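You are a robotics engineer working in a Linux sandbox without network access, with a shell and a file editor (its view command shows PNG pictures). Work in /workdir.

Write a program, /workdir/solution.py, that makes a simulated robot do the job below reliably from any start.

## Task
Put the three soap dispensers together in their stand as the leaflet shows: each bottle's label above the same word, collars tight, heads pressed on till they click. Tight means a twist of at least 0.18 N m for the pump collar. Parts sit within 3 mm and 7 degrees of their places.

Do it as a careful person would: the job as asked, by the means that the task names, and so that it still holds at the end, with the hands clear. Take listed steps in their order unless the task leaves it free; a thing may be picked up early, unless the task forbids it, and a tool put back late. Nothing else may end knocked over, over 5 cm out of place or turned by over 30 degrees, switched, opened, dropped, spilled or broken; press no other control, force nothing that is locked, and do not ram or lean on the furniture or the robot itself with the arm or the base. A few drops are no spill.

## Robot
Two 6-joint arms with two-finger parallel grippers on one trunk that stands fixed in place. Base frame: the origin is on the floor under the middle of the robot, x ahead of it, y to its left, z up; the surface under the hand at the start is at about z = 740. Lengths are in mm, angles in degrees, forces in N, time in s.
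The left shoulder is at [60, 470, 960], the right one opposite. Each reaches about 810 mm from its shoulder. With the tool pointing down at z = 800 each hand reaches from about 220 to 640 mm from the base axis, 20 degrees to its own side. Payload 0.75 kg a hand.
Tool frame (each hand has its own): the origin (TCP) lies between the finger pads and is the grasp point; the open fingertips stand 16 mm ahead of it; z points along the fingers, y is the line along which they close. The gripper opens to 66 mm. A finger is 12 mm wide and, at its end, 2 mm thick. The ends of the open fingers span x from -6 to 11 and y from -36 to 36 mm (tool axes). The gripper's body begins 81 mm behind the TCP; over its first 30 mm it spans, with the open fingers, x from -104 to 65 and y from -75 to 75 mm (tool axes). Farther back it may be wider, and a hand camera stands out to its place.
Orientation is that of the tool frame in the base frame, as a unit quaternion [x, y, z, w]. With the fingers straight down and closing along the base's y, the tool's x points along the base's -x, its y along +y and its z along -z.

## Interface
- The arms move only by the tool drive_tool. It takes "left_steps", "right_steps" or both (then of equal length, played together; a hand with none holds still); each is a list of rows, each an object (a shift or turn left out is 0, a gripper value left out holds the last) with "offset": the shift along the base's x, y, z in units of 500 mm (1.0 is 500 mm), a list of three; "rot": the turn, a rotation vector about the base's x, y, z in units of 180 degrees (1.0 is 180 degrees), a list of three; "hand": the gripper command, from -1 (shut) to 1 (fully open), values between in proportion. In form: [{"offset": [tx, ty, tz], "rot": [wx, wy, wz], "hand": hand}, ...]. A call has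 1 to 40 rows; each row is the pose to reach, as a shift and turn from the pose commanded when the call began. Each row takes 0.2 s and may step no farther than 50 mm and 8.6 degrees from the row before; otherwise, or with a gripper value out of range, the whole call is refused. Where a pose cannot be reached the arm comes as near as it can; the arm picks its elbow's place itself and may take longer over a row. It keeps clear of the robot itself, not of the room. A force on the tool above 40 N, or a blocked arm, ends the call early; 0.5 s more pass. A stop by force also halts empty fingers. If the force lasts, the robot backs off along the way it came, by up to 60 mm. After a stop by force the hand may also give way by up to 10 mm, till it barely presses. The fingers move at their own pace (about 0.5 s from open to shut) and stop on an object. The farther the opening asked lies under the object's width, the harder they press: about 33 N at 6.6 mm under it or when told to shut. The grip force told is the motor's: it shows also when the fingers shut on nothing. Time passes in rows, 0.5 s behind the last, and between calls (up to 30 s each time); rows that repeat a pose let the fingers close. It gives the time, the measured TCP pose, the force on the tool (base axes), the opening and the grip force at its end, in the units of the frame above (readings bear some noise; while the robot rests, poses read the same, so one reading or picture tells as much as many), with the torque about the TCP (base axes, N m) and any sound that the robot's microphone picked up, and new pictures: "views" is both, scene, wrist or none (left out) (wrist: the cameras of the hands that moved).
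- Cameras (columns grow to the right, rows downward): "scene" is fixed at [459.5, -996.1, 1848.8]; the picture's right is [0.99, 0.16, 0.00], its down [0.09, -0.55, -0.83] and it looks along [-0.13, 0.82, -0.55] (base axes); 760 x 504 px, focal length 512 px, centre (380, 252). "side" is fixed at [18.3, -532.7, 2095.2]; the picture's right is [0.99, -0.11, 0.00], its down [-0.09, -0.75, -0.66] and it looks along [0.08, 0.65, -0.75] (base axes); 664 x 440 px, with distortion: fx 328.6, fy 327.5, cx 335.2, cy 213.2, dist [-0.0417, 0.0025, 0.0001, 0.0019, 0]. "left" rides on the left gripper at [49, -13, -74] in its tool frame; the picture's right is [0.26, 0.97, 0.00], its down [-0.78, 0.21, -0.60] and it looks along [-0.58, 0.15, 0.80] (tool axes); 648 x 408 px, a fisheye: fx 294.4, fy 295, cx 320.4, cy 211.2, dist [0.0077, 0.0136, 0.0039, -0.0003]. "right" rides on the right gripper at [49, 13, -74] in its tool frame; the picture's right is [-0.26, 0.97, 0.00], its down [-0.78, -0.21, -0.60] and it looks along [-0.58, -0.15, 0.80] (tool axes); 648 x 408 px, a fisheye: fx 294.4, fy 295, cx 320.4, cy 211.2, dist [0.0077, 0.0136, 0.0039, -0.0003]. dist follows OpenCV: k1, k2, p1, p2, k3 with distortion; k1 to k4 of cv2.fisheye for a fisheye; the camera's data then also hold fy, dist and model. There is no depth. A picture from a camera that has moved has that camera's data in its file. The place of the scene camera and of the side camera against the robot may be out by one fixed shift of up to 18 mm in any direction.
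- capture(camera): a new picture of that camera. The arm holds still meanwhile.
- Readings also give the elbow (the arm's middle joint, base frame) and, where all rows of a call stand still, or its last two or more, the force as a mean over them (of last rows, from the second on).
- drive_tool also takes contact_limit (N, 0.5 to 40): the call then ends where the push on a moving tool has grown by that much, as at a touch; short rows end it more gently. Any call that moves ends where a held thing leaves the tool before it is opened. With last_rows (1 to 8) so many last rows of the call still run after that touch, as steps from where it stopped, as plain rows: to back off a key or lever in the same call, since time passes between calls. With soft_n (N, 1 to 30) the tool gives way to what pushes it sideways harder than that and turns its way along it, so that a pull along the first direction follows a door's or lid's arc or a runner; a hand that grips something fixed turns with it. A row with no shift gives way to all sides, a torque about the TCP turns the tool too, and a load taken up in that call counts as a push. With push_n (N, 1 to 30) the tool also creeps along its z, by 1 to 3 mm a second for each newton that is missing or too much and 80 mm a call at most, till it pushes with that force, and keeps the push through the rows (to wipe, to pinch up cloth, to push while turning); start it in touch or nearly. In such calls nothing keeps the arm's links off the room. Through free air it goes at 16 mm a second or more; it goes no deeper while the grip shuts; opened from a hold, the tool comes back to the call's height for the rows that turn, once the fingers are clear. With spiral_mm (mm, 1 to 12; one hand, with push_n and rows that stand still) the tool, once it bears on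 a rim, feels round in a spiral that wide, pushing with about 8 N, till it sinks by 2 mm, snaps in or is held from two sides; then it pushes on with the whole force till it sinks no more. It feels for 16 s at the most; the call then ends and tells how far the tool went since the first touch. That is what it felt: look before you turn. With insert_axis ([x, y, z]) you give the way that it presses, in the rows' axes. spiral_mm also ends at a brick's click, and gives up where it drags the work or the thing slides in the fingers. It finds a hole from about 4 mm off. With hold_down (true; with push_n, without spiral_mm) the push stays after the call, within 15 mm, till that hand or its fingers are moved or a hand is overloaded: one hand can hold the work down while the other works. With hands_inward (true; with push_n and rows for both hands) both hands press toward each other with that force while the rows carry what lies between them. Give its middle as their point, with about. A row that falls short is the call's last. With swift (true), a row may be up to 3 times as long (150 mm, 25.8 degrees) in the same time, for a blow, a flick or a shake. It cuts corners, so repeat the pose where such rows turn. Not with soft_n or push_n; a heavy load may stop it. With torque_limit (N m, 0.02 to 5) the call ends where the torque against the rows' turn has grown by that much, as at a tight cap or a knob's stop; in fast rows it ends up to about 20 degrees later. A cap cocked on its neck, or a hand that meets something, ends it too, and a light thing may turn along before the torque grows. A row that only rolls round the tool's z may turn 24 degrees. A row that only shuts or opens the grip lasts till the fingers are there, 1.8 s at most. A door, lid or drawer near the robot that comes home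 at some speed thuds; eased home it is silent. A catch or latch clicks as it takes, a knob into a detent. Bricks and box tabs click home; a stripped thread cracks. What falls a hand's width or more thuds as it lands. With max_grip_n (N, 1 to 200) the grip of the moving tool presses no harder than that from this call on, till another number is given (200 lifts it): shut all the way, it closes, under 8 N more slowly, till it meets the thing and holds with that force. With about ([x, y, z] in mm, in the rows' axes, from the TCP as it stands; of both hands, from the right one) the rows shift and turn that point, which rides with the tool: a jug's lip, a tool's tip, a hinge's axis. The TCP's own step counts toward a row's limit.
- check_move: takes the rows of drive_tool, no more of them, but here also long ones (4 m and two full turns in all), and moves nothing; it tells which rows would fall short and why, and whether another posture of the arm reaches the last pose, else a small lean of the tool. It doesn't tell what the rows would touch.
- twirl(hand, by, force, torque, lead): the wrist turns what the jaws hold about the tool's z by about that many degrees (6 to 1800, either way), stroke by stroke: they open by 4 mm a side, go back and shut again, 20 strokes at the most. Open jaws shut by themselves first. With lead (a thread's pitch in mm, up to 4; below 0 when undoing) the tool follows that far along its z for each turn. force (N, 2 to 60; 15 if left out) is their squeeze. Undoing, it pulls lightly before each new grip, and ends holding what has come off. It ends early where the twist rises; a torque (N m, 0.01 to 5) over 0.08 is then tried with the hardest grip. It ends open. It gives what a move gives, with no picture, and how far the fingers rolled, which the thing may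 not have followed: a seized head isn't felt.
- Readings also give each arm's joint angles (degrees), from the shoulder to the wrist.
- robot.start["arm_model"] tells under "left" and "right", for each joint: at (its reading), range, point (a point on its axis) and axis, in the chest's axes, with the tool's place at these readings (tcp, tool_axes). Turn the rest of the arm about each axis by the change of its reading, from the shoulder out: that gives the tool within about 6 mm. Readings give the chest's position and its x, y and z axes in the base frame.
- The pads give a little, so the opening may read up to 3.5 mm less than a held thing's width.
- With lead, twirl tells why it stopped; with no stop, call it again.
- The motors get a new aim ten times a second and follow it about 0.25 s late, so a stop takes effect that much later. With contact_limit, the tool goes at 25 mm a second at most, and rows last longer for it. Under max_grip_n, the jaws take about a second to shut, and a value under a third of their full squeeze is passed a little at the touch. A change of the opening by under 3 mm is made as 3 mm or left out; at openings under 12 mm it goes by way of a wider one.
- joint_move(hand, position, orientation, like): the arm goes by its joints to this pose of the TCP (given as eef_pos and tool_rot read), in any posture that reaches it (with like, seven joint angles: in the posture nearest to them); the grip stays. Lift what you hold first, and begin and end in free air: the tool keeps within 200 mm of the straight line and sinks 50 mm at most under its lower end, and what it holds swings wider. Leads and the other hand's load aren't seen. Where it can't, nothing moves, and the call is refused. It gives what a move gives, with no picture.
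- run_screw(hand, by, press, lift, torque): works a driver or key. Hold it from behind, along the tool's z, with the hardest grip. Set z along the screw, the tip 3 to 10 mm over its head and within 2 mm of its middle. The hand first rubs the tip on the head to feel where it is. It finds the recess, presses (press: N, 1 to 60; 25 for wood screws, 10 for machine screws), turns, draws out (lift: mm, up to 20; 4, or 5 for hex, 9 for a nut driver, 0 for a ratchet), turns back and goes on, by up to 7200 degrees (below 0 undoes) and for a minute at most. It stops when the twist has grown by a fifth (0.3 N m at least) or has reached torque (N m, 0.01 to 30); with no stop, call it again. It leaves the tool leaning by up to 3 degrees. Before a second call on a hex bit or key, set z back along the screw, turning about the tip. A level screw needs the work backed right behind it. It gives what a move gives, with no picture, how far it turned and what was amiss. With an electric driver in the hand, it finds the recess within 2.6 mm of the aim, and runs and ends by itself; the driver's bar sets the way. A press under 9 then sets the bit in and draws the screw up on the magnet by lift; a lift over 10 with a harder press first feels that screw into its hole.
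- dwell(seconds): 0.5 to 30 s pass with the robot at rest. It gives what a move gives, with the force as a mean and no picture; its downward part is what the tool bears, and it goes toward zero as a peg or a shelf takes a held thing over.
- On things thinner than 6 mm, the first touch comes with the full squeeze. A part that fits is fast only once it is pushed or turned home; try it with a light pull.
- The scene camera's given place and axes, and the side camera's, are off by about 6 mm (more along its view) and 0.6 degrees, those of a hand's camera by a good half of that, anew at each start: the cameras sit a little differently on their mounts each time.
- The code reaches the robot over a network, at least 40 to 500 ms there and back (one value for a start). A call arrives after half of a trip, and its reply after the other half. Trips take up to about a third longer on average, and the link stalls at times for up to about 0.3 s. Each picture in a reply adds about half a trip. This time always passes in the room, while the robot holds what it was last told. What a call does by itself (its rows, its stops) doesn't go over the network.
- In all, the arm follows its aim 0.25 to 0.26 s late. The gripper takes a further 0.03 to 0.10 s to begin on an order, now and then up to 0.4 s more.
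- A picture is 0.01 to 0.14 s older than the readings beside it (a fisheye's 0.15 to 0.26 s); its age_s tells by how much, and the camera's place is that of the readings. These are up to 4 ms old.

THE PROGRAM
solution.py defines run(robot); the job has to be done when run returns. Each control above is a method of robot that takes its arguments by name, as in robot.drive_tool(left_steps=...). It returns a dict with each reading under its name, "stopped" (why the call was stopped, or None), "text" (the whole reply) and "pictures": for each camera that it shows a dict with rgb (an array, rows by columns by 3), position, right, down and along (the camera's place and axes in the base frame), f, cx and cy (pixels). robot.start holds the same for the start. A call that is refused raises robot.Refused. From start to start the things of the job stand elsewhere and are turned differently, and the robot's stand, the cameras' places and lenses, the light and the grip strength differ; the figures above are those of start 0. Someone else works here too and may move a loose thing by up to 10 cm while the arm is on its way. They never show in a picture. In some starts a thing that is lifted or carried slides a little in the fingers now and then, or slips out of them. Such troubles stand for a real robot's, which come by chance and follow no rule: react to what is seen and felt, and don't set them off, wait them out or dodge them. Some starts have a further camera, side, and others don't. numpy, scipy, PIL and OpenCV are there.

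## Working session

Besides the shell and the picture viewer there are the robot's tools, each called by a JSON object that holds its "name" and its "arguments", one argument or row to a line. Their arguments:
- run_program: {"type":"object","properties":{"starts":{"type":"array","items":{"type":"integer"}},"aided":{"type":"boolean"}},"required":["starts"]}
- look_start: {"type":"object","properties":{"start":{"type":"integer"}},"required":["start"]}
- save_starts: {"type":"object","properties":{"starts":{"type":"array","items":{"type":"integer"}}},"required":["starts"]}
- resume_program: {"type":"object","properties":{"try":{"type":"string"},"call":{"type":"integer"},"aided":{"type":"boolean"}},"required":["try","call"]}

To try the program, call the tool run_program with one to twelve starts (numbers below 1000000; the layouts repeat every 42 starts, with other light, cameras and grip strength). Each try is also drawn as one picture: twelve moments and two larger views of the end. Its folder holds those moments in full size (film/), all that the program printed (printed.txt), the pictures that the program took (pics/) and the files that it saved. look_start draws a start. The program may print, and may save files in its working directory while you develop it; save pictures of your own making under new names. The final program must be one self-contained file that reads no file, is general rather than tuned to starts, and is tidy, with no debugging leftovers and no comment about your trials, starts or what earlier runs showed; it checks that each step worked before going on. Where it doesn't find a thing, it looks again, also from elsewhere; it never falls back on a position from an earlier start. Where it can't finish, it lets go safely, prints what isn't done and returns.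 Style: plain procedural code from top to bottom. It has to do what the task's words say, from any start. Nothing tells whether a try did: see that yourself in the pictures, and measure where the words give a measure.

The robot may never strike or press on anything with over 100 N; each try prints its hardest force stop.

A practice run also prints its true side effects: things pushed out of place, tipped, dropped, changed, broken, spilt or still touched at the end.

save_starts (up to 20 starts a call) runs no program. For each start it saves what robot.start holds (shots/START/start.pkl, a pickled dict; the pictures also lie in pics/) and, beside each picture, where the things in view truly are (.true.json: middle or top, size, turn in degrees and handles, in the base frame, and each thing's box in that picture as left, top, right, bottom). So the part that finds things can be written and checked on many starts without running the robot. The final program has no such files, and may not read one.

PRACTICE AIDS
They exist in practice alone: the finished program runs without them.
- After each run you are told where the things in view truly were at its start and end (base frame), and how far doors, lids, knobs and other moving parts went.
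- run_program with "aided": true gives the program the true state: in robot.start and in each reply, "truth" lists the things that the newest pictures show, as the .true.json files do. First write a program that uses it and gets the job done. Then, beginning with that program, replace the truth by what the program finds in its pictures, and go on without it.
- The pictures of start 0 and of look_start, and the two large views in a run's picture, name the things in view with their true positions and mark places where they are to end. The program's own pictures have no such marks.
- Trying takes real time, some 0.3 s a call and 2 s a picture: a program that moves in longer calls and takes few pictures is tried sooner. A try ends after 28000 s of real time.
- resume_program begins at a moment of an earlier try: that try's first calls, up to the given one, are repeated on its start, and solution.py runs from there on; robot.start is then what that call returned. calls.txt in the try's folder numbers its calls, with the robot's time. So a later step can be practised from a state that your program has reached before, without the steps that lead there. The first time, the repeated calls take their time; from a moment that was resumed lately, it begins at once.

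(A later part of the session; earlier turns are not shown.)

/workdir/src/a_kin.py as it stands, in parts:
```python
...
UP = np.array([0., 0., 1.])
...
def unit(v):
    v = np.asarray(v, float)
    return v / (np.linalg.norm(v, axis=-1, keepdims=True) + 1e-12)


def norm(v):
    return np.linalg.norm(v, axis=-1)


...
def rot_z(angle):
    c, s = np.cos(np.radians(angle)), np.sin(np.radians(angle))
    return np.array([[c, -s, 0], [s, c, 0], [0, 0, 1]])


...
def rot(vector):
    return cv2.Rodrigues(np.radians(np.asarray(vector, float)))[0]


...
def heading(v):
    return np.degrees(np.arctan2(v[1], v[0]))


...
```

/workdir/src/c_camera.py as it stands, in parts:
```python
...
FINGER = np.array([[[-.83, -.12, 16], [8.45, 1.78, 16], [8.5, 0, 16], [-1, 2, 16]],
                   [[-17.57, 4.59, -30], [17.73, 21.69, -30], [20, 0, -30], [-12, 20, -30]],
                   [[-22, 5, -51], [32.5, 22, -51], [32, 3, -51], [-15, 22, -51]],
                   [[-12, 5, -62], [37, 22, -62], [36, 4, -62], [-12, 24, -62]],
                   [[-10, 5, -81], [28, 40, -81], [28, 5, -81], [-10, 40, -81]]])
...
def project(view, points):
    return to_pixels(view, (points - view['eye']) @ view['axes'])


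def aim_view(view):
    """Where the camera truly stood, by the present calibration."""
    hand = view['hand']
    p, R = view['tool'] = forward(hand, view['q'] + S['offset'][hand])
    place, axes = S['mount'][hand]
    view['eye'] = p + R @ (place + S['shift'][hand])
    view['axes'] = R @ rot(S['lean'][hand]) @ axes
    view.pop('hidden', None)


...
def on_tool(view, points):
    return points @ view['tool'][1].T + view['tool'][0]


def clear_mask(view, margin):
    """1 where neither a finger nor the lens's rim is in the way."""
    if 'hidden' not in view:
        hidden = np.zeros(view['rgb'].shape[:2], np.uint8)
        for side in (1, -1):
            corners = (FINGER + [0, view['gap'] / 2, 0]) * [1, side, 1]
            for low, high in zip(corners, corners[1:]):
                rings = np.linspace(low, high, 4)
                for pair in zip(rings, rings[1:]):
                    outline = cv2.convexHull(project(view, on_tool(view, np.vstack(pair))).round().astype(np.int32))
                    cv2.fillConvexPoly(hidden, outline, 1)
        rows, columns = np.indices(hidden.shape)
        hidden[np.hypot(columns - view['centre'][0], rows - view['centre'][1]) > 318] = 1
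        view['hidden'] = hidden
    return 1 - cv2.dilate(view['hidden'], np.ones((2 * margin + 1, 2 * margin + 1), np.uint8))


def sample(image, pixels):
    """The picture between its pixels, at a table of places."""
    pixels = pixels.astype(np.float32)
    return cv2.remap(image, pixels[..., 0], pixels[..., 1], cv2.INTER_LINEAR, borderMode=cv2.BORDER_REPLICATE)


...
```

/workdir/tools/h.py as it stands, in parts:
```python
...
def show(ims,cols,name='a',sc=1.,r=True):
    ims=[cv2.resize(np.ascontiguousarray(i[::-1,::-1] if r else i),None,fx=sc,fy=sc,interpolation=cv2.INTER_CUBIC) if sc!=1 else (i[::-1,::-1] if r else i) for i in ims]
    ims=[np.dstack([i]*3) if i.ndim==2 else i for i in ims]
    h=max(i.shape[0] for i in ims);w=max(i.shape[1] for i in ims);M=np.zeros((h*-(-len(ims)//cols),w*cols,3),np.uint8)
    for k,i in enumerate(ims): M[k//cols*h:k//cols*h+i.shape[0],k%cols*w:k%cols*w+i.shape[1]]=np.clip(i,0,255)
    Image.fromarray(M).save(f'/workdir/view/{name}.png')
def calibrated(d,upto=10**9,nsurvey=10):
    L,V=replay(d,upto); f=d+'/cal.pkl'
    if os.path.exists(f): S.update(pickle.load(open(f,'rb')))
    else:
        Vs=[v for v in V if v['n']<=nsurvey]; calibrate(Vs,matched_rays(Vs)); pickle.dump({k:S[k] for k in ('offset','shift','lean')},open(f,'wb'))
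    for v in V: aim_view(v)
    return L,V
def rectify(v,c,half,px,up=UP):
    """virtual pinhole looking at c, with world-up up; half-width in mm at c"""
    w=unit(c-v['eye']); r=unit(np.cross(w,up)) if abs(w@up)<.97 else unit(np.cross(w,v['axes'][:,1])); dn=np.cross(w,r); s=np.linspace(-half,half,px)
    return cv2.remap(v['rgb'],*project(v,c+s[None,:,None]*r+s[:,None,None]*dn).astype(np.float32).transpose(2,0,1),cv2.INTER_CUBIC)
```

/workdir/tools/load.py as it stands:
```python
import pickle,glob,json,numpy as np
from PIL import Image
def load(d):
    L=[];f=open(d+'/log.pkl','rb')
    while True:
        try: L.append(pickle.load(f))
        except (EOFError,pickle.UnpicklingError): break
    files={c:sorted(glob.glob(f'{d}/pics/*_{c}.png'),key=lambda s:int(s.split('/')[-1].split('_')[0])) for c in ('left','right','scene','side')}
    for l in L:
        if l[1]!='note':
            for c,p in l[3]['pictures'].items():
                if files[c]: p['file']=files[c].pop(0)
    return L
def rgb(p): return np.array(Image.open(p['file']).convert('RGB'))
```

View /workdir/view/a.png

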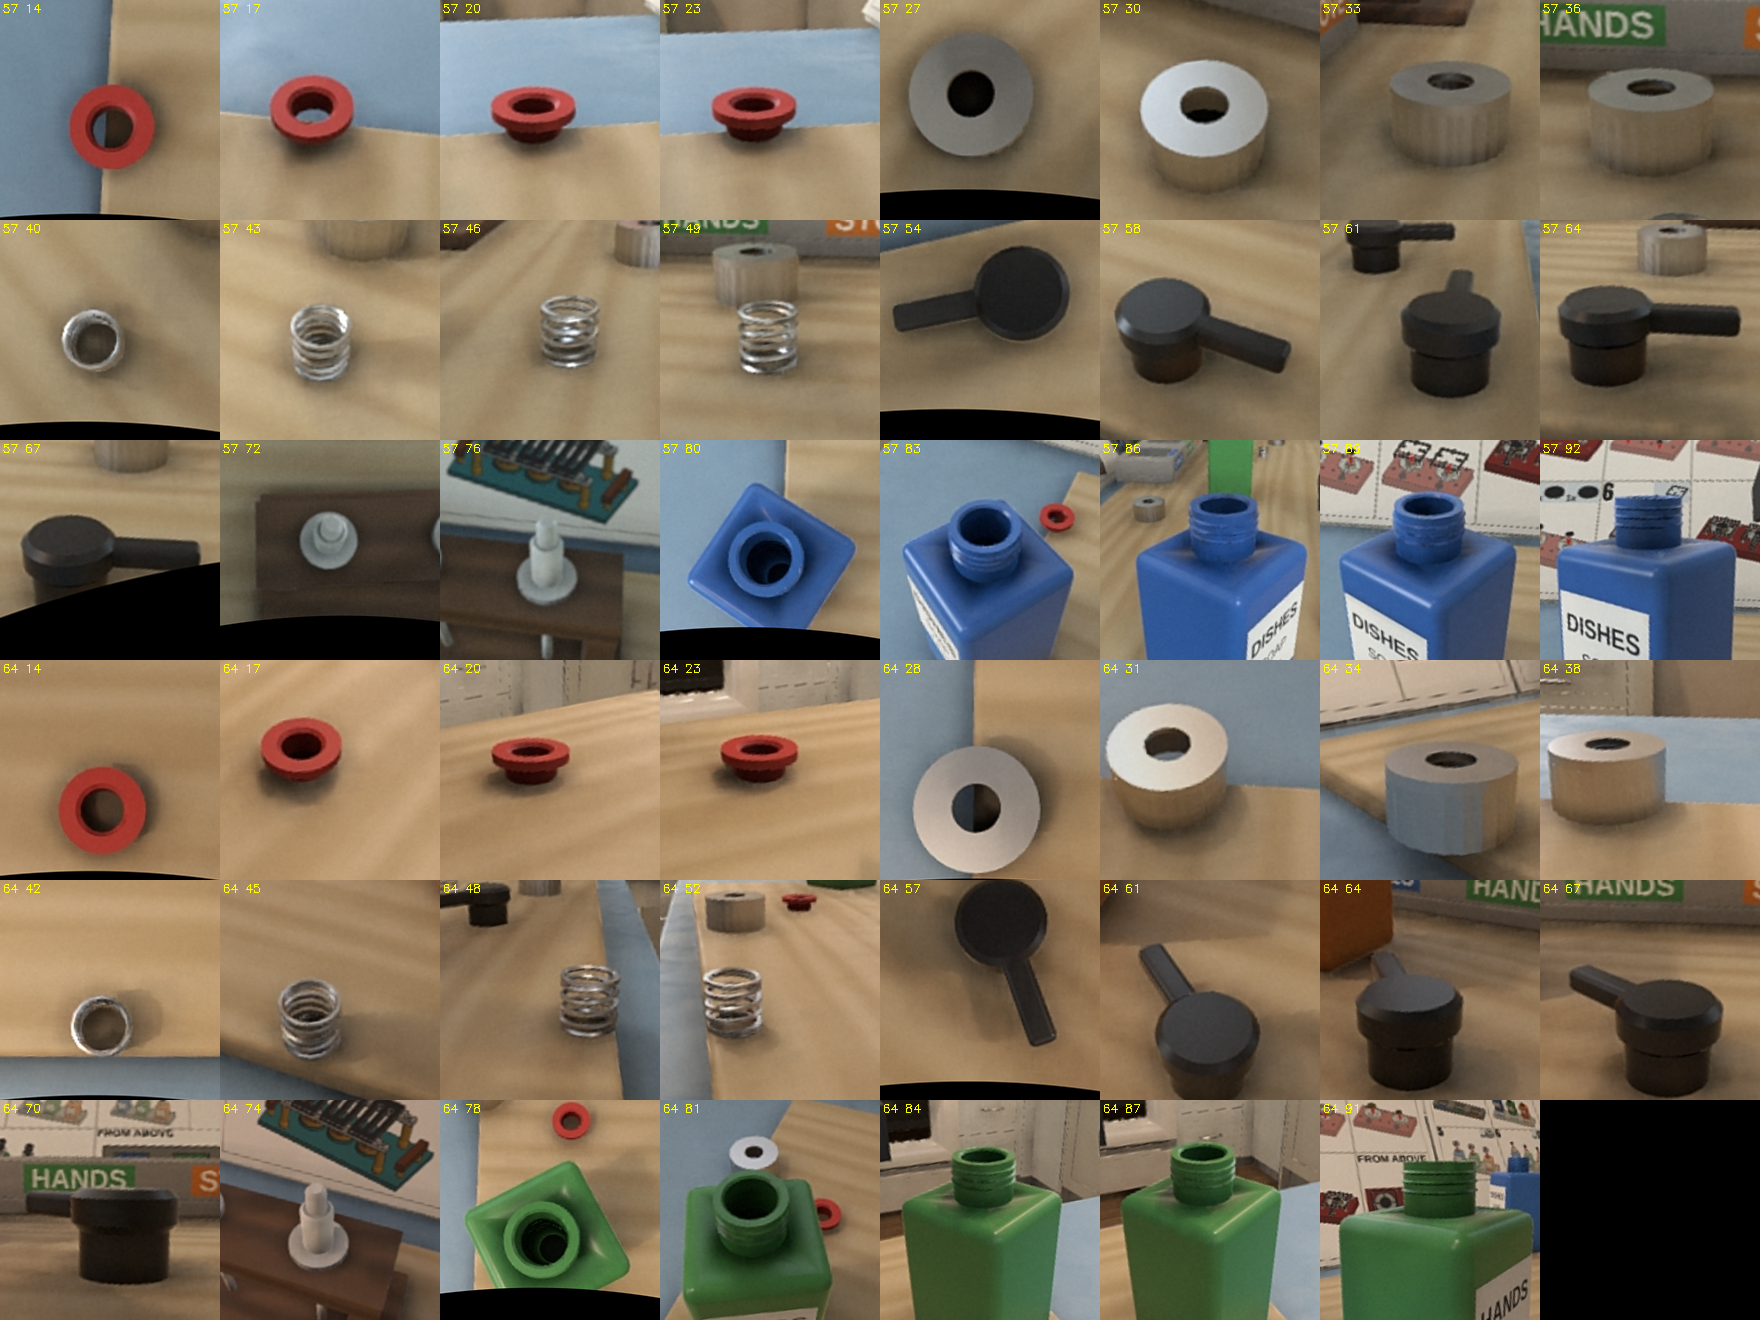

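```bash
cd /workdir; cat > src/d_shapes.py <<'E'


# ---------------------------------------------------------------- shapes, and fitting their outlines to pictures

# A shape has rounds (radius, from z, to z) and bores about its z axis, blocks and pockets (middle, half sizes,
# corner radius). Its x axis is the way of the spout, the label or the stand's words.
PITCH = 90
SHAPES = {
    'seal': {'rounds': [(8, 0, 6), (12, 6, 9)], 'bores': [(6, 0, 9)]},
    'collar': {'rounds': [(17, 0, 18)], 'bores': [(6.3, 15.5, 18), (14, 0, 15.5)]},
    'spring': {'rounds': [(8.5, 0, 16)], 'bores': [(6.9, 0, 16)]},
    'head': {'rounds': [(10.5, 0, 12), (13, 12, 19), (11, 19, 21)], 'blocks': [((24, 0, 16), (12, 4, 3.5), 1)]},
    'pump': {'rounds': [(2, -75, -25), (5.5, -25, 0), (11.5, 0, 2), (5.7, 2, 19), (3.7, 19, 29)]},
    'bottle': {'rounds': [(13, 88, 107)], 'bores': [(8.7, 60, 107)], 'blocks': [((0, 0, 44.5), (25, 25, 44.5), 4)]},
    'stand': {'blocks': [((0, 0, 17), (40, 135, 17), 1)],
              'pockets': [((0, k * PITCH, 20), (26, 26, 14), 0) for k in (-1, 0, 1)]},
}


def box_distance(excess):
    return norm(np.maximum(excess, 0)) + np.minimum(excess.max(-1), 0)


def distance(shape, points):
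    """Signed distance of points, given in the shape's own axes."""
    radius, z = norm(points[..., :2]), points[..., 2]

    def to_round(r, low, high, extra=0):
        return box_distance(np.stack([radius - r, abs(z - (low + high) / 2) - (high - low) / 2 - extra], -1))
    solid = np.min([to_round(*part) for part in shape.get('rounds', ())] +
                   [box_distance(abs(points - middle) - half + corner) - corner
                    for middle, half, corner in shape.get('blocks', ())], 0)
    for bore in shape.get('bores', ()):
        solid = np.maximum(solid, -to_round(*bore, .6))
    for middle, half, _ in shape.get('pockets', ()):
        solid = np.maximum(solid, -box_distance(abs(points - middle) - half - [0, 0, .6]))
    return solid


def in_thing(thing, points):
    return (points - thing['p']) @ thing['R']


def on_thing(thing, points):
    return np.asarray(points, float) @ thing['R'].T + thing['p']


def outline(shape, eye, spacing):
    """Points and tangents of the edges that face an eye, all in the shape's own axes."""
    points, tangents = [], []

    def add_line(a, b):
        count = int(norm(b - a) / spacing + .6)
        points.append(a + np.outer((np.arange(count) + .5) / max(count, 1), b - a))
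        tangents.append(np.tile(unit(b - a), (count, 1)))
    rounds, bores = shape.get('rounds', []), shape.get('bores', [])
    for r, low, high in rounds + bores:
        angle = np.linspace(0, 2 * np.pi, int(2 * np.pi * r / spacing) + 4, endpoint=False)
        ring = np.stack([np.cos(angle), np.sin(angle), 0 * angle], 1)
        for z, out in ((low, -1), (high, 1)):
            rim = r * ring + z * UP
            if (r, low, high) in rounds:
                edge = distance(shape, rim + .8 * (ring + out * UP)) > .9
            else:
                edge = (distance(shape, rim + .5 * (ring + out * UP)) > -.2) & (abs(distance(shape, rim)) < .2)
            points.append(rim[edge])
            tangents.append(np.cross(UP, ring)[edge])
        if (r, low, high) in rounds and norm(eye[:2]) > r:
            for side in (1, -1):
                foot = rot_z(heading(eye) + side * np.degrees(np.arccos(r / norm(eye[:2]))))[:, 0] * r
                add_line(foot + low * UP, foot + high * UP)
    for middle, half, corner in shape.get('blocks', []) + shape.get('pockets', []):
        for along, u, v in (np.roll(np.eye(3), k, 0) for k in range(3)):
            for a, b in ((u, v), (u, -v), (-u, v), (-u, -v)):
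                core = middle + (a + b) * (np.array(half) - corner)
                facing = [(eye - core) @ face > corner for face in (a, b)]
                normal = unit(a + b)
                if facing[0] != facing[1]:
                    normal = unit(np.cross(along, eye - core))
                    normal *= np.sign(normal @ (a + b))
                if corner < 2 and (corner or (a + b)[2] > 0) or facing[0] != facing[1] and corner:
                    reach = along * (np.array(half) - corner)
                    add_line(core + corner * normal - reach, core + corner * normal + reach)
    points, tangents = np.vstack(points), np.vstack(tangents)
    toward = unit(eye - points)[:, None] * np.r_[0, np.geomspace(.7, 120, 24)][:, None]
    seen = distance(shape, points[:, None] + toward).min(1) > -.25
    return points[seen], tangents[seen]


def seen_outline(thing, view, covers=()):
    """A thing's edges in a picture: points, pixels and the edges' directions there (as doubled angles)."""
    eye = in_thing(thing, view['eye'])
    points, tangents = outline(thing['shape'], eye, thing.get('spacing', 1.5) * max(1, norm(eye) / 200))
    points, tangents = on_thing(thing, points), tangents @ thing['R'].T
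    pixels = project(view, points)
    way = unit(project(view, points + .1 * tangents) - pixels)
    seen = is_clear(view, pixels)
    for cover in covers:
        sight = np.linspace(points + 2 * unit(view['eye'] - points), view['eye'], 50)
        seen &= distance(cover['shape'], in_thing(cover, sight)).min(0) > 1.5
    doubled = np.stack([way[:, 1] ** 2 - way[:, 0] ** 2, -2 * way[:, 0] * way[:, 1]], 1)
    return points[seen], pixels[seen], doubled[seen]


def is_clear(view, pixels):
    if 'clear' not in view:
        view['clear'] = clear_mask(view, 3)
        view['clear'][[0, 1, 2, -3, -2, -1]] = view['clear'][:, [0, -1]] = 0
    height, width = view['clear'].shape
    return view['clear'][np.clip(pixels[..., 1], 0, height - 1).astype(int),
                         np.clip(pixels[..., 0], 0, width - 1).astype(int)] > 0


def edge_strength(view, pixels, doubled, blur):
    """0 to 1: how plainly the picture has an edge of the right direction at each pixel."""
    size, flat = view['rgb'].shape[1::-1], pixels.reshape(-1, 2)
    low = np.clip(flat.min(0) - 3 * blur - 3, 0, np.subtract(size, 8)).astype(int)
    high = np.clip(flat.max(0) + 3 * blur + 4, low + 8, size).astype(int)
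    patch = cv2.GaussianBlur(view['rgb'][low[1]:high[1], low[0]:high[0]].astype(np.float32), (0, 0), blur)
    gx, gy = cv2.Sobel(patch, -1, 1, 0, scale=1 / 8), cv2.Sobel(patch, -1, 0, 1, scale=1 / 8)
    gain = (blur ** 2 + .6) / (cv2.blur(patch.mean(2), (15, 15)) + 30) ** 2
    field = np.dstack([(gx * gx - gy * gy).sum(2) * gain, 2 * (gx * gy).sum(2) * gain]).astype(np.float32)
    strength = np.sqrt(np.maximum((sample(field, pixels - low) * doubled).sum(-1), 0))
    return strength / (strength + .08)


def fit(thing, views, spread, covers=(), rounds=7):
    """Shift and turn a thing, within about the spread (mm and degrees), till its outline lies on the pictures' edges.

    Returns a copy with the mean strength of those edges as its score."""
    thing, spread = dict(thing), np.array(spread, float)
    random, cover, moved = np.random.default_rng(0), np.diag(spread ** 2), np.zeros(6)
    for step in range(rounds + 1):
        if step in (0, 2, 4):
            edges = [(view, *seen_outline(thing, view, covers)) for view in views]
            edges = [(view, in_thing(thing, points), doubled) for view, points, _, doubled in edges if len(points) > 5]
        if not edges:
            return dict(thing, score=0., count=0)
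        tries = random.multivariate_normal(np.zeros(6), cover, 1 if step == rounds else 240 if step else 700)
        tries[0] = 0
        total, count = 0, 0
        pivot = on_thing(thing, thing.get('pivot', np.zeros(3)))
        for view, local, doubled in edges:
            points = on_thing(thing, local)
            pixels = project(view, points)
            changes = [np.broadcast_to(axis, points.shape) for axis in np.eye(3)]
            changes += [np.radians(np.cross(axis, points - pivot)) for axis in np.eye(3)]
            effect = np.array([project(view, points + change) - pixels for change in changes])
            shifts = (tries @ effect.reshape(6, -1)).reshape(len(tries), -1, 2)
            blur = np.clip(.3 * shifts.std(0).mean(), .7, 3.5)
            total = total + edge_strength(view, pixels + shifts, doubled, blur).sum(1)
            count += len(points)
        if step == rounds:
            return dict(thing, score=float(total[0] / count), count=count)
        merit = total / count - .004 * (((moved + tries) / (spread + 1e-6)) ** 2).sum(1)
        best = tries[np.argsort(-merit)[:14]]
        change = best[:4].mean(0) if step else best[0]
        cover = .8 * (best - change).T @ (best - change) / len(best) + .1 * cover
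        moved += change
        thing['R'] = rot(change[3:]) @ thing['R']
        thing['p'] = pivot + change[:3] + rot(change[3:]) @ (thing['p'] - pivot)
E
python - <<'E'
s=open('/workdir/src/c_camera.py').read()
s=s.replace("    view.pop('hidden', None)\n","    view.pop('clear', None)\n")
a=s.index("    if 'hidden' not in view:"); b=s.index("def sample(")
s=s[:a]+'''    hidden = np.zeros(view['rgb'].shape[:2], np.uint8)
    for side in (1, -1):
        corners = (FINGER + [0, view['gap'] / 2, 0]) * [1, side, 1]
        for low, high in zip(corners, corners[1:]):
            rings = np.linspace(low, high, 4)
            for pair in zip(rings, rings[1:]):
                pixels = project(view, on_tool(view, np.vstack(pair))).round().astype(np.int32)
                cv2.fillConvexPoly(hidden, cv2.convexHull(pixels), 1)
    rows, columns = np.indices(hidden.shape)
    hidden[np.hypot(columns - view['centre'][0], rows - view['centre'][1]) > 318] = 1
    return 1 - cv2.dilate(hidden, np.ones((2 * margin + 1, 2 * margin + 1), np.uint8))


'''+s[b:]
open('/workdir/src/c_camera.py','w').write(s)
E
cat >> tools/h.py <<'E'
KIND={'seal':'seal','collar':'collar','spring':'spring','head':'head','soap':'pump','bottle':'bottle','stand':'stand'}
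def from_truth(t):
    k=[v for n,v in KIND.items() if n in t['name']][0]; p=np.array(t['centre'],float); p[2]=t['foot_top_z'][0] if k!='pump' else t['foot_top_z'][1]-29
    yaw=(t['yaw'] or 0)+(-90 if k in('stand','bottle','head') else 0)
    return dict(kind=k,shape=SHAPES[k],p=p,R=rot_z(yaw),spacing={'stand':5,'bottle':2.5}.get(k,1.5))
def overlay(v,things,c,half,px,covers=()):
    im=rectify(v,c,half,px); w=unit(c-v['eye']); r=unit(np.cross(w,UP)) if abs(w@UP)<.97 else unit(np.cross(w,v['axes'][:,1])); dn=np.cross(w,r)
    for t in things:
        P=seen_outline(t,v,covers)[0]-v['eye']; P=P/(P@w)[:,None]*norm(c-v['eye']); uv=(np.stack([P@r,P@dn],1)/half+1)/2*(px-1)
        for u in uv.round().astype(int):
            if 0<=u[0]<px and 0<=u[1]<px: im[u[1],u[0]]=(0,255,255)
    return im
E
cat > /tmp/c.py <<'E'
exec(open('/workdir/tools/h.py').read())
ims=[]; G={}
for s in (57,64):
    L,V=calibrated(f'runs/009_start{s}'); shots={l[0]:l[3] for l in L if l[1]=='note' and l[2]=='shot'}
    for name in KIND:
        vs=[v for v in V if v['n'] in shots and name in shots[v['n']]['name']]
        if not vs: continue
        tr=shots[vs[0]['n']]; t=from_truth(tr); t0=time.time()
        if name=='head':
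            f=max([fit(dict(t,R=rot_z(a)@t['R']),vs,[7,7,2,0,0,8]) for a in (0,90,180,270)],key=lambda f:f['score']); print('head yaw',heading(f['R'][:,0]),tr['yaw'])
        else: f=fit(t,vs,[6,6,2,0,0,4*(name=='bottle')])
        print(s,name,f['p']-t['p'],'%.2f %d %.2fs'%(f['score'],f['count'],time.time()-t0),'single',[(fit(f,[v],[1.5,1.5,0,0,0,0])['p']-f['p'])[:2].round(1).tolist() for v in vs])
        G.setdefault(KIND[name],[]).append((f,vs))
        if s==57:
          for v in vs[:4]: ims.append(overlay(v,[f],f['p']+UP*{'bottle':92,'soap':5}.get(name,10),36 if name in('bottle','soap','head') else 22,280))
show(ims,6,r=False); pickle.dump(G,open('/tmp/G.pkl','wb'))
E
python /tmp/c.py
```

```text
57 seal [-4.96 -0.94 -2.18] 0.73 548 0.59s single [[-0.2, -0.1], [-0.2, -0.3], [-0.0, -0.1], [0.2, 0.4]]
57 collar [-5.74 -1.01 -0.  ] 0.56 733 0.51s single [[0.0, -0.1], [-0.1, 0.0], [-0.0, 0.1], [0.2, -0.0]]
57 spring [-5.75  0.21  0.09] 0.55 489 0.37s single [[0.1, 0.1], [-0.0, 0.0], [0.0, -0.3], [1.4, -0.2]]
head yaw -90.0508206449742 -1.0
57 head [-7.04 10.94  1.04] 0.56 1032 2.80s single [[0.1, 0.0], [0.0, 0.1], [0.1, -0.8], [-0.5, 0.0], [-4.9, -1.5]]
57 soap [-5.75  0.39 -3.26] 0.50 461 0.34s single [[0.3, -0.2], [-0.4, 0.0]]
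57 bottle [-4.97 -0.22 -2.59] 0.56 754 0.46s single [[-0.5, -0.2], [0.4, -0.1], [-0.1, 0.6], [3.2, 0.1], [3.3, 0.5]]
64 seal [-11.82   1.71  -2.18] 0.70 562 0.34s single [[-0.1, -0.1], [-0.1, -0.4], [-0.1, 0.5], [-0.4, 0.2]]
64 collar [-12.36   2.78  -2.1 ] 0.52 698 0.42s single [[0.6, 0.3], [-0.3, -0.0], [-0.2, 0.1], [-0.3, -0.8]]
64 spring [-10.95   1.96  -3.63] 0.55 491 0.29s single [[-0.0, 0.3], [1.1, 0.0], [-0.4, -4.2], [0.1, -0.6]]
head yaw 50.74661424815271 141.0
64 head [-17.6   -6.14  -4.24] 0.51 1075 2.55s single [[-0.3, -0.9], [0.1, -0.2], [0.4, 0.4], [-1.7, -0.4], [-1.0, 1.3]]
64 soap [-11.1    0.68  -0.55] 0.46 244 0.15s single [[0.0, 0.0]]
64 bottle [-11.56   2.08  -3.37] 0.62 743 0.56s single [[-0.7, -0.5], [0.6, -0.1], [0.7, 0.0], [-1.3, 0.8], [-1.0, 0.1]]
```

View /workdir/view/a.png

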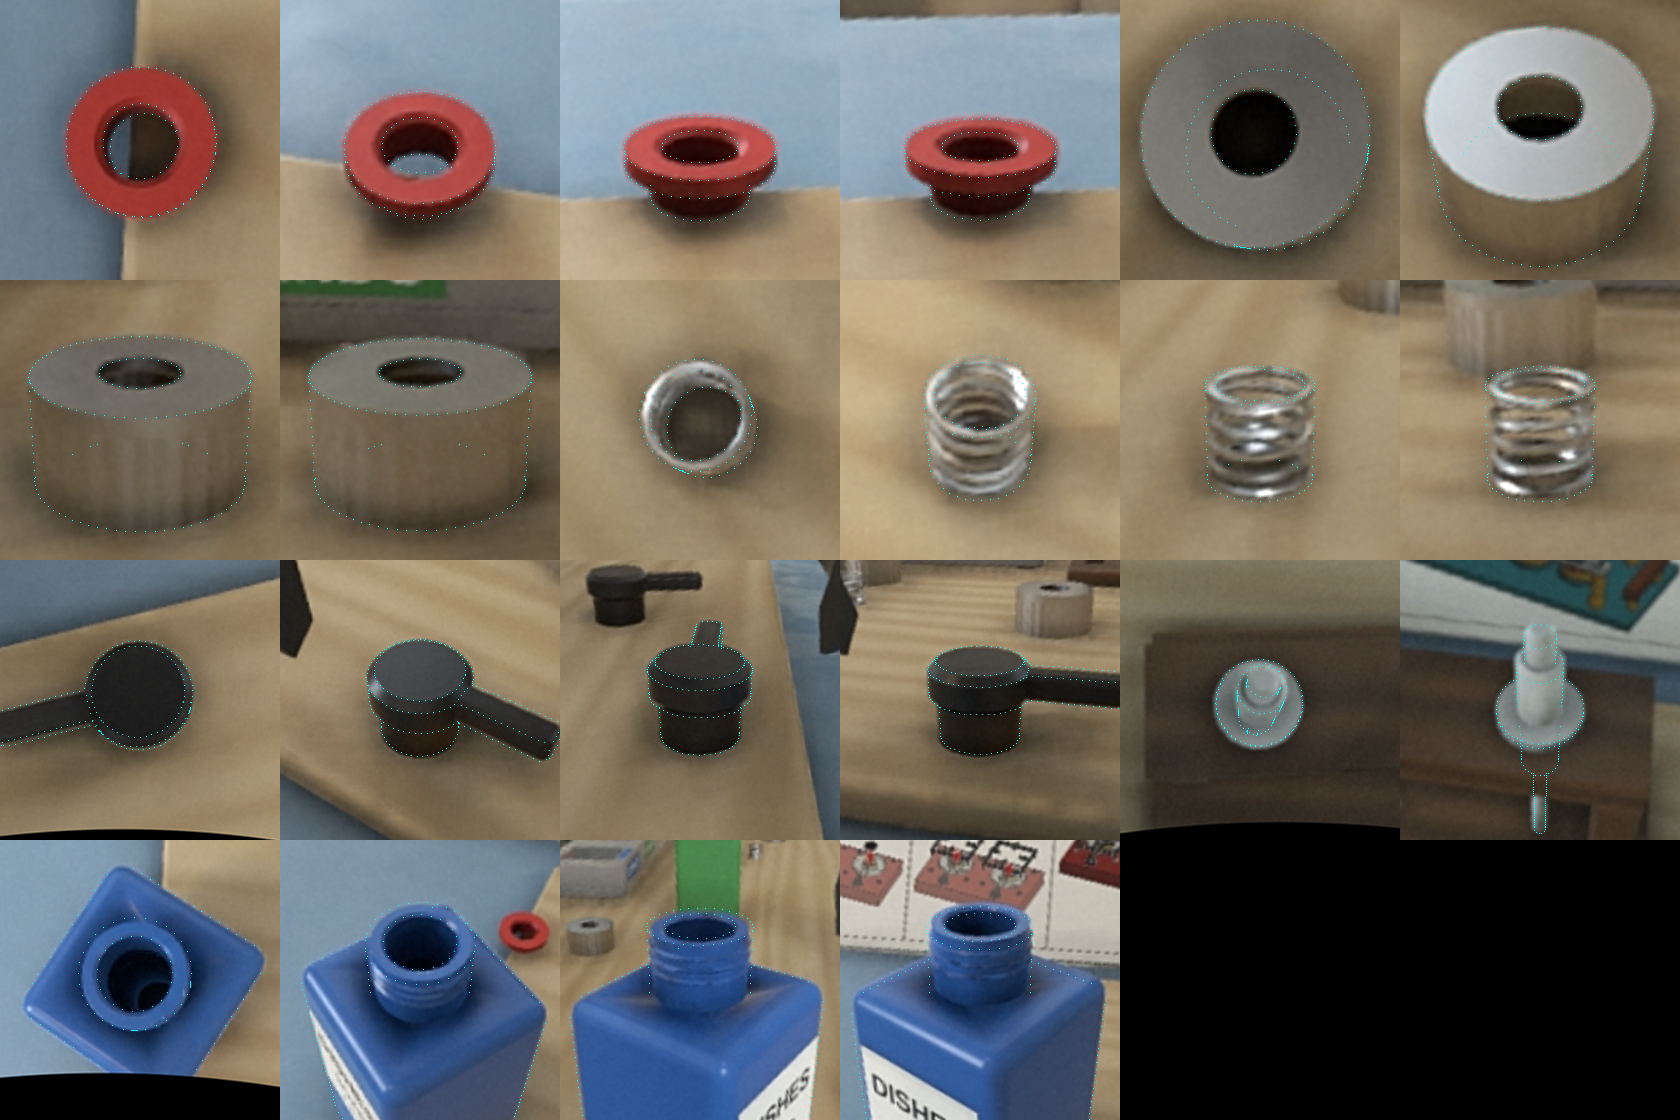

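```bash
cd /workdir; sed -i 's/np.r_\[0, np.geomspace(.7, 120, 24)\]/np.r_[0, .7:20:1.3, np.geomspace(21, 120, 14)]/' src/d_shapes.py; cat > /tmp/c.py <<'E'
exec(open('/workdir/tools/h.py').read())
G=pickle.load(open('/tmp/G.pkl','rb'))
MOD={'seal':(lambda a:{'rounds':[(a[0],a[4],a[1]),(a[2],a[1],9)],'bores':[(a[3],a[4],9)]},[8,6,12,6,0]),
'collar':(lambda a:{'rounds':[(a[0],a[3],18)],'bores':[(a[1],a[2],18),(14,0,a[2])]},[17,6.3,15.5,0]),
'spring':(lambda a:{'rounds':[(a[0],a[2],16)],'bores':[(a[1],a[2],16)]},[8.5,6.9,0]),
'head':(lambda a:{'rounds':[(a[0],a[9],a[1]),(a[2],a[1],a[3]),(a[4],a[3],21)],'blocks':[(((a[5]+12)/2,0,(a[7]+a[8])/2),((a[5]-12)/2,a[6],(a[8]-a[7])/2),1)]},[10.5,12,13,19,11,36,4,12.5,19.5,0]),
'pump':(lambda a:{'rounds':[(a[0],a[1],2),(a[2],2,a[3]),(a[4],a[3],a[5])]},[11.5,0,5.7,19,3.7,29]),
'bottle':(lambda a:{'rounds':[(a[0],88,107)],'bores':[(a[1],60,107)],'blocks':[((0,0,a[3]/2),(a[2],a[2],a[3]/2),a[4])]},[13,8.7,25,89,4])}
def sc(t,v):
    P,px,db=seen_outline(t,v)
    return edge_strength(v,px[None],db,.7).mean()*len(P),len(P)
for k,(mk,a) in MOD.items():
    a=np.array(a,float)
    for it in range(3):
        F=[]
        for f,vs in G[k]:
            f=fit(dict(f,shape=mk(a)),vs,[.7,.7,1,0,0,1],rounds=4); F+=[(fit(f,[v],[.35,.35,.2,0,0,0],rounds=3),v) for v in vs]
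        for i in range(len(a)):
            ds=np.array([-1,-.6,-.3,-.15,0,.15,.3,.6,1])*(1 if it<2 else .5); r=[]
            for d in ds:
                x=np.array([sc(dict(f,shape=mk(a+np.eye(len(a))[i]*d)),v) for f,v in F]).sum(0); r.append(x[0]/x[1])
            a[i]+=ds[np.argmax(r)]
    print(k,a,max(r))
E
python /tmp/c.py
```

```text
seal [ 7.7   6.45 12.15  6.15  0.38] 0.7271237808155981
collar [17.15  6.53 13.   -0.22] 0.6235933866489487
spring [8.2  6.9  1.07] 0.5981023716830361
head [11.03 13.07 13.07 19.22 11.15 36.38  3.85 13.1  19.2  -0.3 ] 0.6036744240975279
pump [11.73  1.38  5.92 20.05  3.78 28.85] 0.6628636926058052
bottle [12.1   8.77 24.85 89.6   4.6 ] 0.6844892549502964
```

```bash
cd /workdir; ls; ls runs | tail -30; wc -l src/*.py tools/*.py exp/*.py; cat src/a_kin.py src/b_motion.py
```

```text
__pycache__
exp
pics
runs
shots
solution.py
src
start0
tools
view
002_start1
005_start0
006_start0
007_start0
007_start2
007_start3
008_start0
008_start1
008_start17
008_start18
008_start21
008_start28
008_start3
008_start32
008_start36
008_start37
008_start4
008_start5
009_start44
009_start48
009_start49
009_start50
009_start52
009_start53
009_start57
009_start64
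009_start66
009_start72
  105 src/a_kin.py
  148 src/b_motion.py
  156 src/c_camera.py
  161 src/d_shapes.py
   11 tools/an1.py
   17 tools/an2.py
   32 tools/base0.py
   30 tools/cal1.py
   42 tools/cal2.py
   68 tools/cal3.py
   13 tools/cam0.py
   18 tools/devlog.py
   47 tools/fitk.py
   55 tools/h.py
    9 tools/kin.py
   21 tools/kin0.py
   14 tools/load.py
   18 tools/mont.py
   63 tools/sfm.py
   10 tools/tab.py
   12 tools/tab2.py
   17 tools/tips.py
   45 exp/common.py
   52 exp/e1.py
 1164 total
import numpy as np
import cv2
from scipy import ndimage
from scipy.spatial.transform import Rotation

cv2.setNumThreads(1)

# ---------------------------------------------------------------- arm geometry

HANDS = ('left', 'right')
SIDE = {'left': -1, 'right': 1}
OTHER = {'left': 'right', 'right': 'left'}
UP = np.array([0., 0., 1.])
DOWN = np.diag([-1., 1., -1.])
JOINT_LOW = np.array([-120, -95, 24, -165, 14, -168.])
JOINT_HIGH = np.array([120, 67, 165, 165, 121, 168.])
WRIST_TO_TCP = 199.75
S = {}


class Trouble(Exception):
    pass


def unit(v):
    v = np.asarray(v, float)
    return v / (np.linalg.norm(v, axis=-1, keepdims=True) + 1e-12)


def norm(v):
    return np.linalg.norm(v, axis=-1)


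def wrap(angle):
    return (angle + 180) % 360 - 180


def rot_z(angle):
    c, s = np.cos(np.radians(angle)), np.sin(np.radians(angle))
    return np.array([[c, -s, 0], [s, c, 0], [0, 0, 1]])


def rot_y(angle):
    c, s = np.cos(np.radians(angle)), np.sin(np.radians(angle))
    return np.array([[c, 0, s], [0, 1, 0], [-s, 0, c]])


def rot(vector):
    return cv2.Rodrigues(np.radians(np.asarray(vector, float)))[0]


def rotvec(R):
    return Rotation.from_matrix(R).as_rotvec(degrees=True)


def heading(v):
    return np.degrees(np.arctan2(v[1], v[0]))


def tool_frame(yaw, tilt=0.):
    """Fingers down; the camera looks toward yaw and the fingers lean that way by tilt."""
    return rot_z(yaw) @ rot_y(-tilt) @ DOWN


def shoulder(hand):
    return np.array([60., -470. * SIDE[hand], 960.])


def links(hand, q):
    """Elbow, wrist, TCP and the frames that carry the six joint axes."""
    s = SIDE[hand]
    R1 = rot_z(s * q[0])
    elbow = shoulder(hand) + R1 @ rot_y(q[1]) @ [60., 0., 300.]
    R3 = R1 @ rot_y(q[1] + q[2])
    wrist = elbow + 300 * R3[:, 2]
    R4 = R3 @ rot_z(s * q[3])
    R6 = R4 @ rot_y(q[4]) @ rot_z(s * q[5])
    axes = np.array([s * UP, R1[:, 1], R1[:, 1], s * R3[:, 2], R4[:, 1], s * R6[:, 2]])
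    return elbow, wrist, wrist + WRIST_TO_TCP * R6[:, 2], R6, axes


def forward(hand, q):
    return links(hand, q)[2:4]


def jacobian(hand, q, point):
    """Shift of a point on the tool (mm) and turn of the tool (degrees) per degree of each joint."""
    elbow, wrist, _, _, axes = links(hand, q)
    pivots = np.array([shoulder(hand), shoulder(hand), elbow, wrist, wrist, wrist])
    return np.vstack([np.cross(axes, point - pivots).T * np.pi / 180, axes.T])


def inverse(hand, p, R):
    s = SIDE[hand]
    w = p - WRIST_TO_TCP * R[:, 2] - shoulder(hand)
    upper, crank = np.hypot(60, 300), np.degrees(np.arctan2(60, 300))
    c = (w @ w - upper ** 2 - 300 ** 2) / (600 * upper)
    if abs(c) > 1:
        return None
    bend = np.arccos(c)
    lean = np.degrees(np.arctan2(np.hypot(w[0], w[1]), w[2]) - np.arctan2(300 * np.sin(bend), upper + 300 * c))
    M = (rot_z(heading(w)) @ rot_y(lean + np.degrees(bend))).T @ R
    return np.array([s * heading(w), lean - crank, np.degrees(bend) + crank, s * heading(M[:, 2]),
                     np.degrees(np.arccos(np.clip(M[2, 2], -1, 1))), s * heading([-M[2, 0], M[2, 1]])])



# ---------------------------------------------------------------- moving the arms

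SLACK = np.array([.1, .8, .42, .1, .12, .1])
TIP = np.array([3., 0., 16.])


def take(reply):
    """Keep a reply's readings and hand pictures."""
    S['reply'] = reply
    for hand in HANDS:
        R = Rotation.from_quat(reply[hand + '_tool_rot']).as_matrix()
        q = inverse(hand, np.array(reply[hand + '_eef_pos']), R)
        if q is not None:
            S['q'][hand] = q
        if hand in reply.get('pictures', {}):
            keep_view(hand, reply['pictures'][hand])
    return reply


def pose(hand):
    return forward(hand, S['q'][hand] + S['offset'][hand])


def place_of(hand, point=TIP):
    p, R = pose(hand)
    return p + R @ point


def opening(hand):
    return S['reply'][hand + '_opening']


def joints_for(hand, p, R, point=TIP, margin=0.):
    """Joint readings that bring a point of the tool to p, or None where the arm can't."""
    q = inverse(hand, p - R @ point, R)
    if q is None:
        return None
    q = q - S['offset'][hand]
    return q if np.all((q > JOINT_LOW + margin) & (q < JOINT_HIGH - margin)) else None


def drive(paths, gap=None, bearing=False, **options):
    """Play joint paths, leading each joint by its dead band. Bearing: the tool ends against something."""
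    count = max(len(path) for path in paths.values())
    aims, ways = {}, {}
    for hand, path in paths.items():
        last, slack = S['q'][hand], S['slack'][hand].copy()
        p0, R0 = forward(hand, last + slack)
        way, run, rows = np.zeros(6), np.zeros(6), []
        for i in range(count):
            q = path[min(i, len(path) - 1)]
            step = q - last
            moved = abs(step) > 1e-3
            run = np.where(step * way < 0, 0, run) + abs(step)
            way = np.where(moved, np.sign(step), way)
            slack = np.where(moved, slack + np.clip(SLACK * way - slack, -12 * abs(step), 12 * abs(step)), slack)
            p, R = forward(hand, q + slack)
            rows.append({'offset': ((p - p0) / 500).tolist(), 'rot': (rotvec(R @ R0.T) / 180).tolist()})
            if gap is not None:
                rows[-1]['hand'] = float(np.clip(gap / 33 - 1, -1, 1))
            last = q
        options[hand + '_steps'] = rows
        aims[hand], ways[hand] = last + slack, way * (run > 1.5)
    reply = take(S['robot'].drive_tool(**options))
    for hand, way in ways.items():
        slack = aims[hand] - S['q'][hand]
        if reply['stopped'] or 'push_n' in options:
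            slack = SLACK * way
        elif not bearing:
            slack = np.clip(slack, SLACK * np.where(way > 0, .3, -1.2), SLACK * np.where(way < 0, -.3, 1.2))
        S['slack'][hand] = slack
    return reply


def paced(hand, joints_at, speed):
    """Rows along a way (share 0 to 1) that start and end gently and keep within a row's limits."""
    for count in range(1, 39):
        share = np.arange(count + 1) / count
        share = share - .75 * np.sin(2 * np.pi * share) / (2 * np.pi)
        path = [joints_at(s) for s in share]
        if any(q is None for q in path):
            return None
        frames = [forward(hand, q) for q in path]
        if all(norm(a[0] - b[0]) < speed and norm(rotvec(a[1] @ b[1].T)) < 7 for a, b in zip(frames, frames[1:])):
            return path[1:]
    return []


def swing_path(hand, goal, speed):
    """By the joints, but with the fingertips never under the lower end."""
    start = S['q'][hand]
    heights = [forward(hand, q)[0][2] for q in (start, goal)]

    def joints_at(share):
        q = start + share * (goal - start)
        p, R = forward(hand, q)
        level = inverse(hand, p + UP * max(0, np.interp(share, [0, 1], heights) - p[2]), R)
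        return q if level is None else level
    return paced(hand, joints_at, speed)


def swing(goals, speed=38, **options):
    paths = {hand: swing_path(hand, q, speed) for hand, q in goals.items()}
    if not all(paths.values()):
        swing({hand: (S['q'][hand] + q) / 2 for hand, q in goals.items()}, speed)
        return swing(goals, speed, **options)
    return drive({hand: path + path[-1:] for hand, path in paths.items()}, **options)


def line_path(hand, p, R, point, speed):
    p0, R0 = place_of(hand, point), pose(hand)[1]
    turn = rotvec(R @ R0.T)
    return paced(hand, lambda s: joints_for(hand, p0 + s * (p - p0), rot(s * turn) @ R0, point, -6), speed)


def slide(hand, p, R, point=TIP, speed=25, **options):
    """A point of the tool goes straight to p."""
    path = line_path(hand, p, R, point, speed)
    if not path:
        raise Trouble('the %s arm has no straight way there' % hand)
    return drive({hand: path + path[-1:]}, **options)


def settle(hand, p, R, point=TIP, across=.7, along=1.5, tries=5):
    """Small corrections. The shoulder sticks and jumps, so the other joints make them where they can."""
    for _ in range(tries):
        here, now = place_of(hand, point), pose(hand)[1]
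        miss, turn = p - here, rotvec(R @ now.T)
        if norm(miss[:2]) < across and abs(miss[2]) < along and norm(turn) < 1.8:
            return True
        weight = np.array([2 / across, 2 / across, 2 / along, 1, 1, 1])
        J = jacobian(hand, S['q'][hand] + S['offset'][hand], here) * weight[:, None]
        wanted, best = np.r_[miss, turn] * weight, None
        for held, cost in (([], 4.), ([1], 1.), ([1, 2], 0.)):
            free = J.copy()
            free[:, held] = 0
            step = np.linalg.solve(free.T @ free + .05 * np.eye(6), free.T @ wanted)
            cost += norm(free @ step - wanted) ** 2
            if best is None or cost < best[0]:
                best = cost, step
        drive({hand: [S['q'][hand] + best[1]] * 2})
    return norm((p - place_of(hand, point))[:2]) < across


def set_gap(hand, gap, **options):
    return drive({hand: [S['q'][hand]] * 2}, gap=gap, bearing=True, **options)
```

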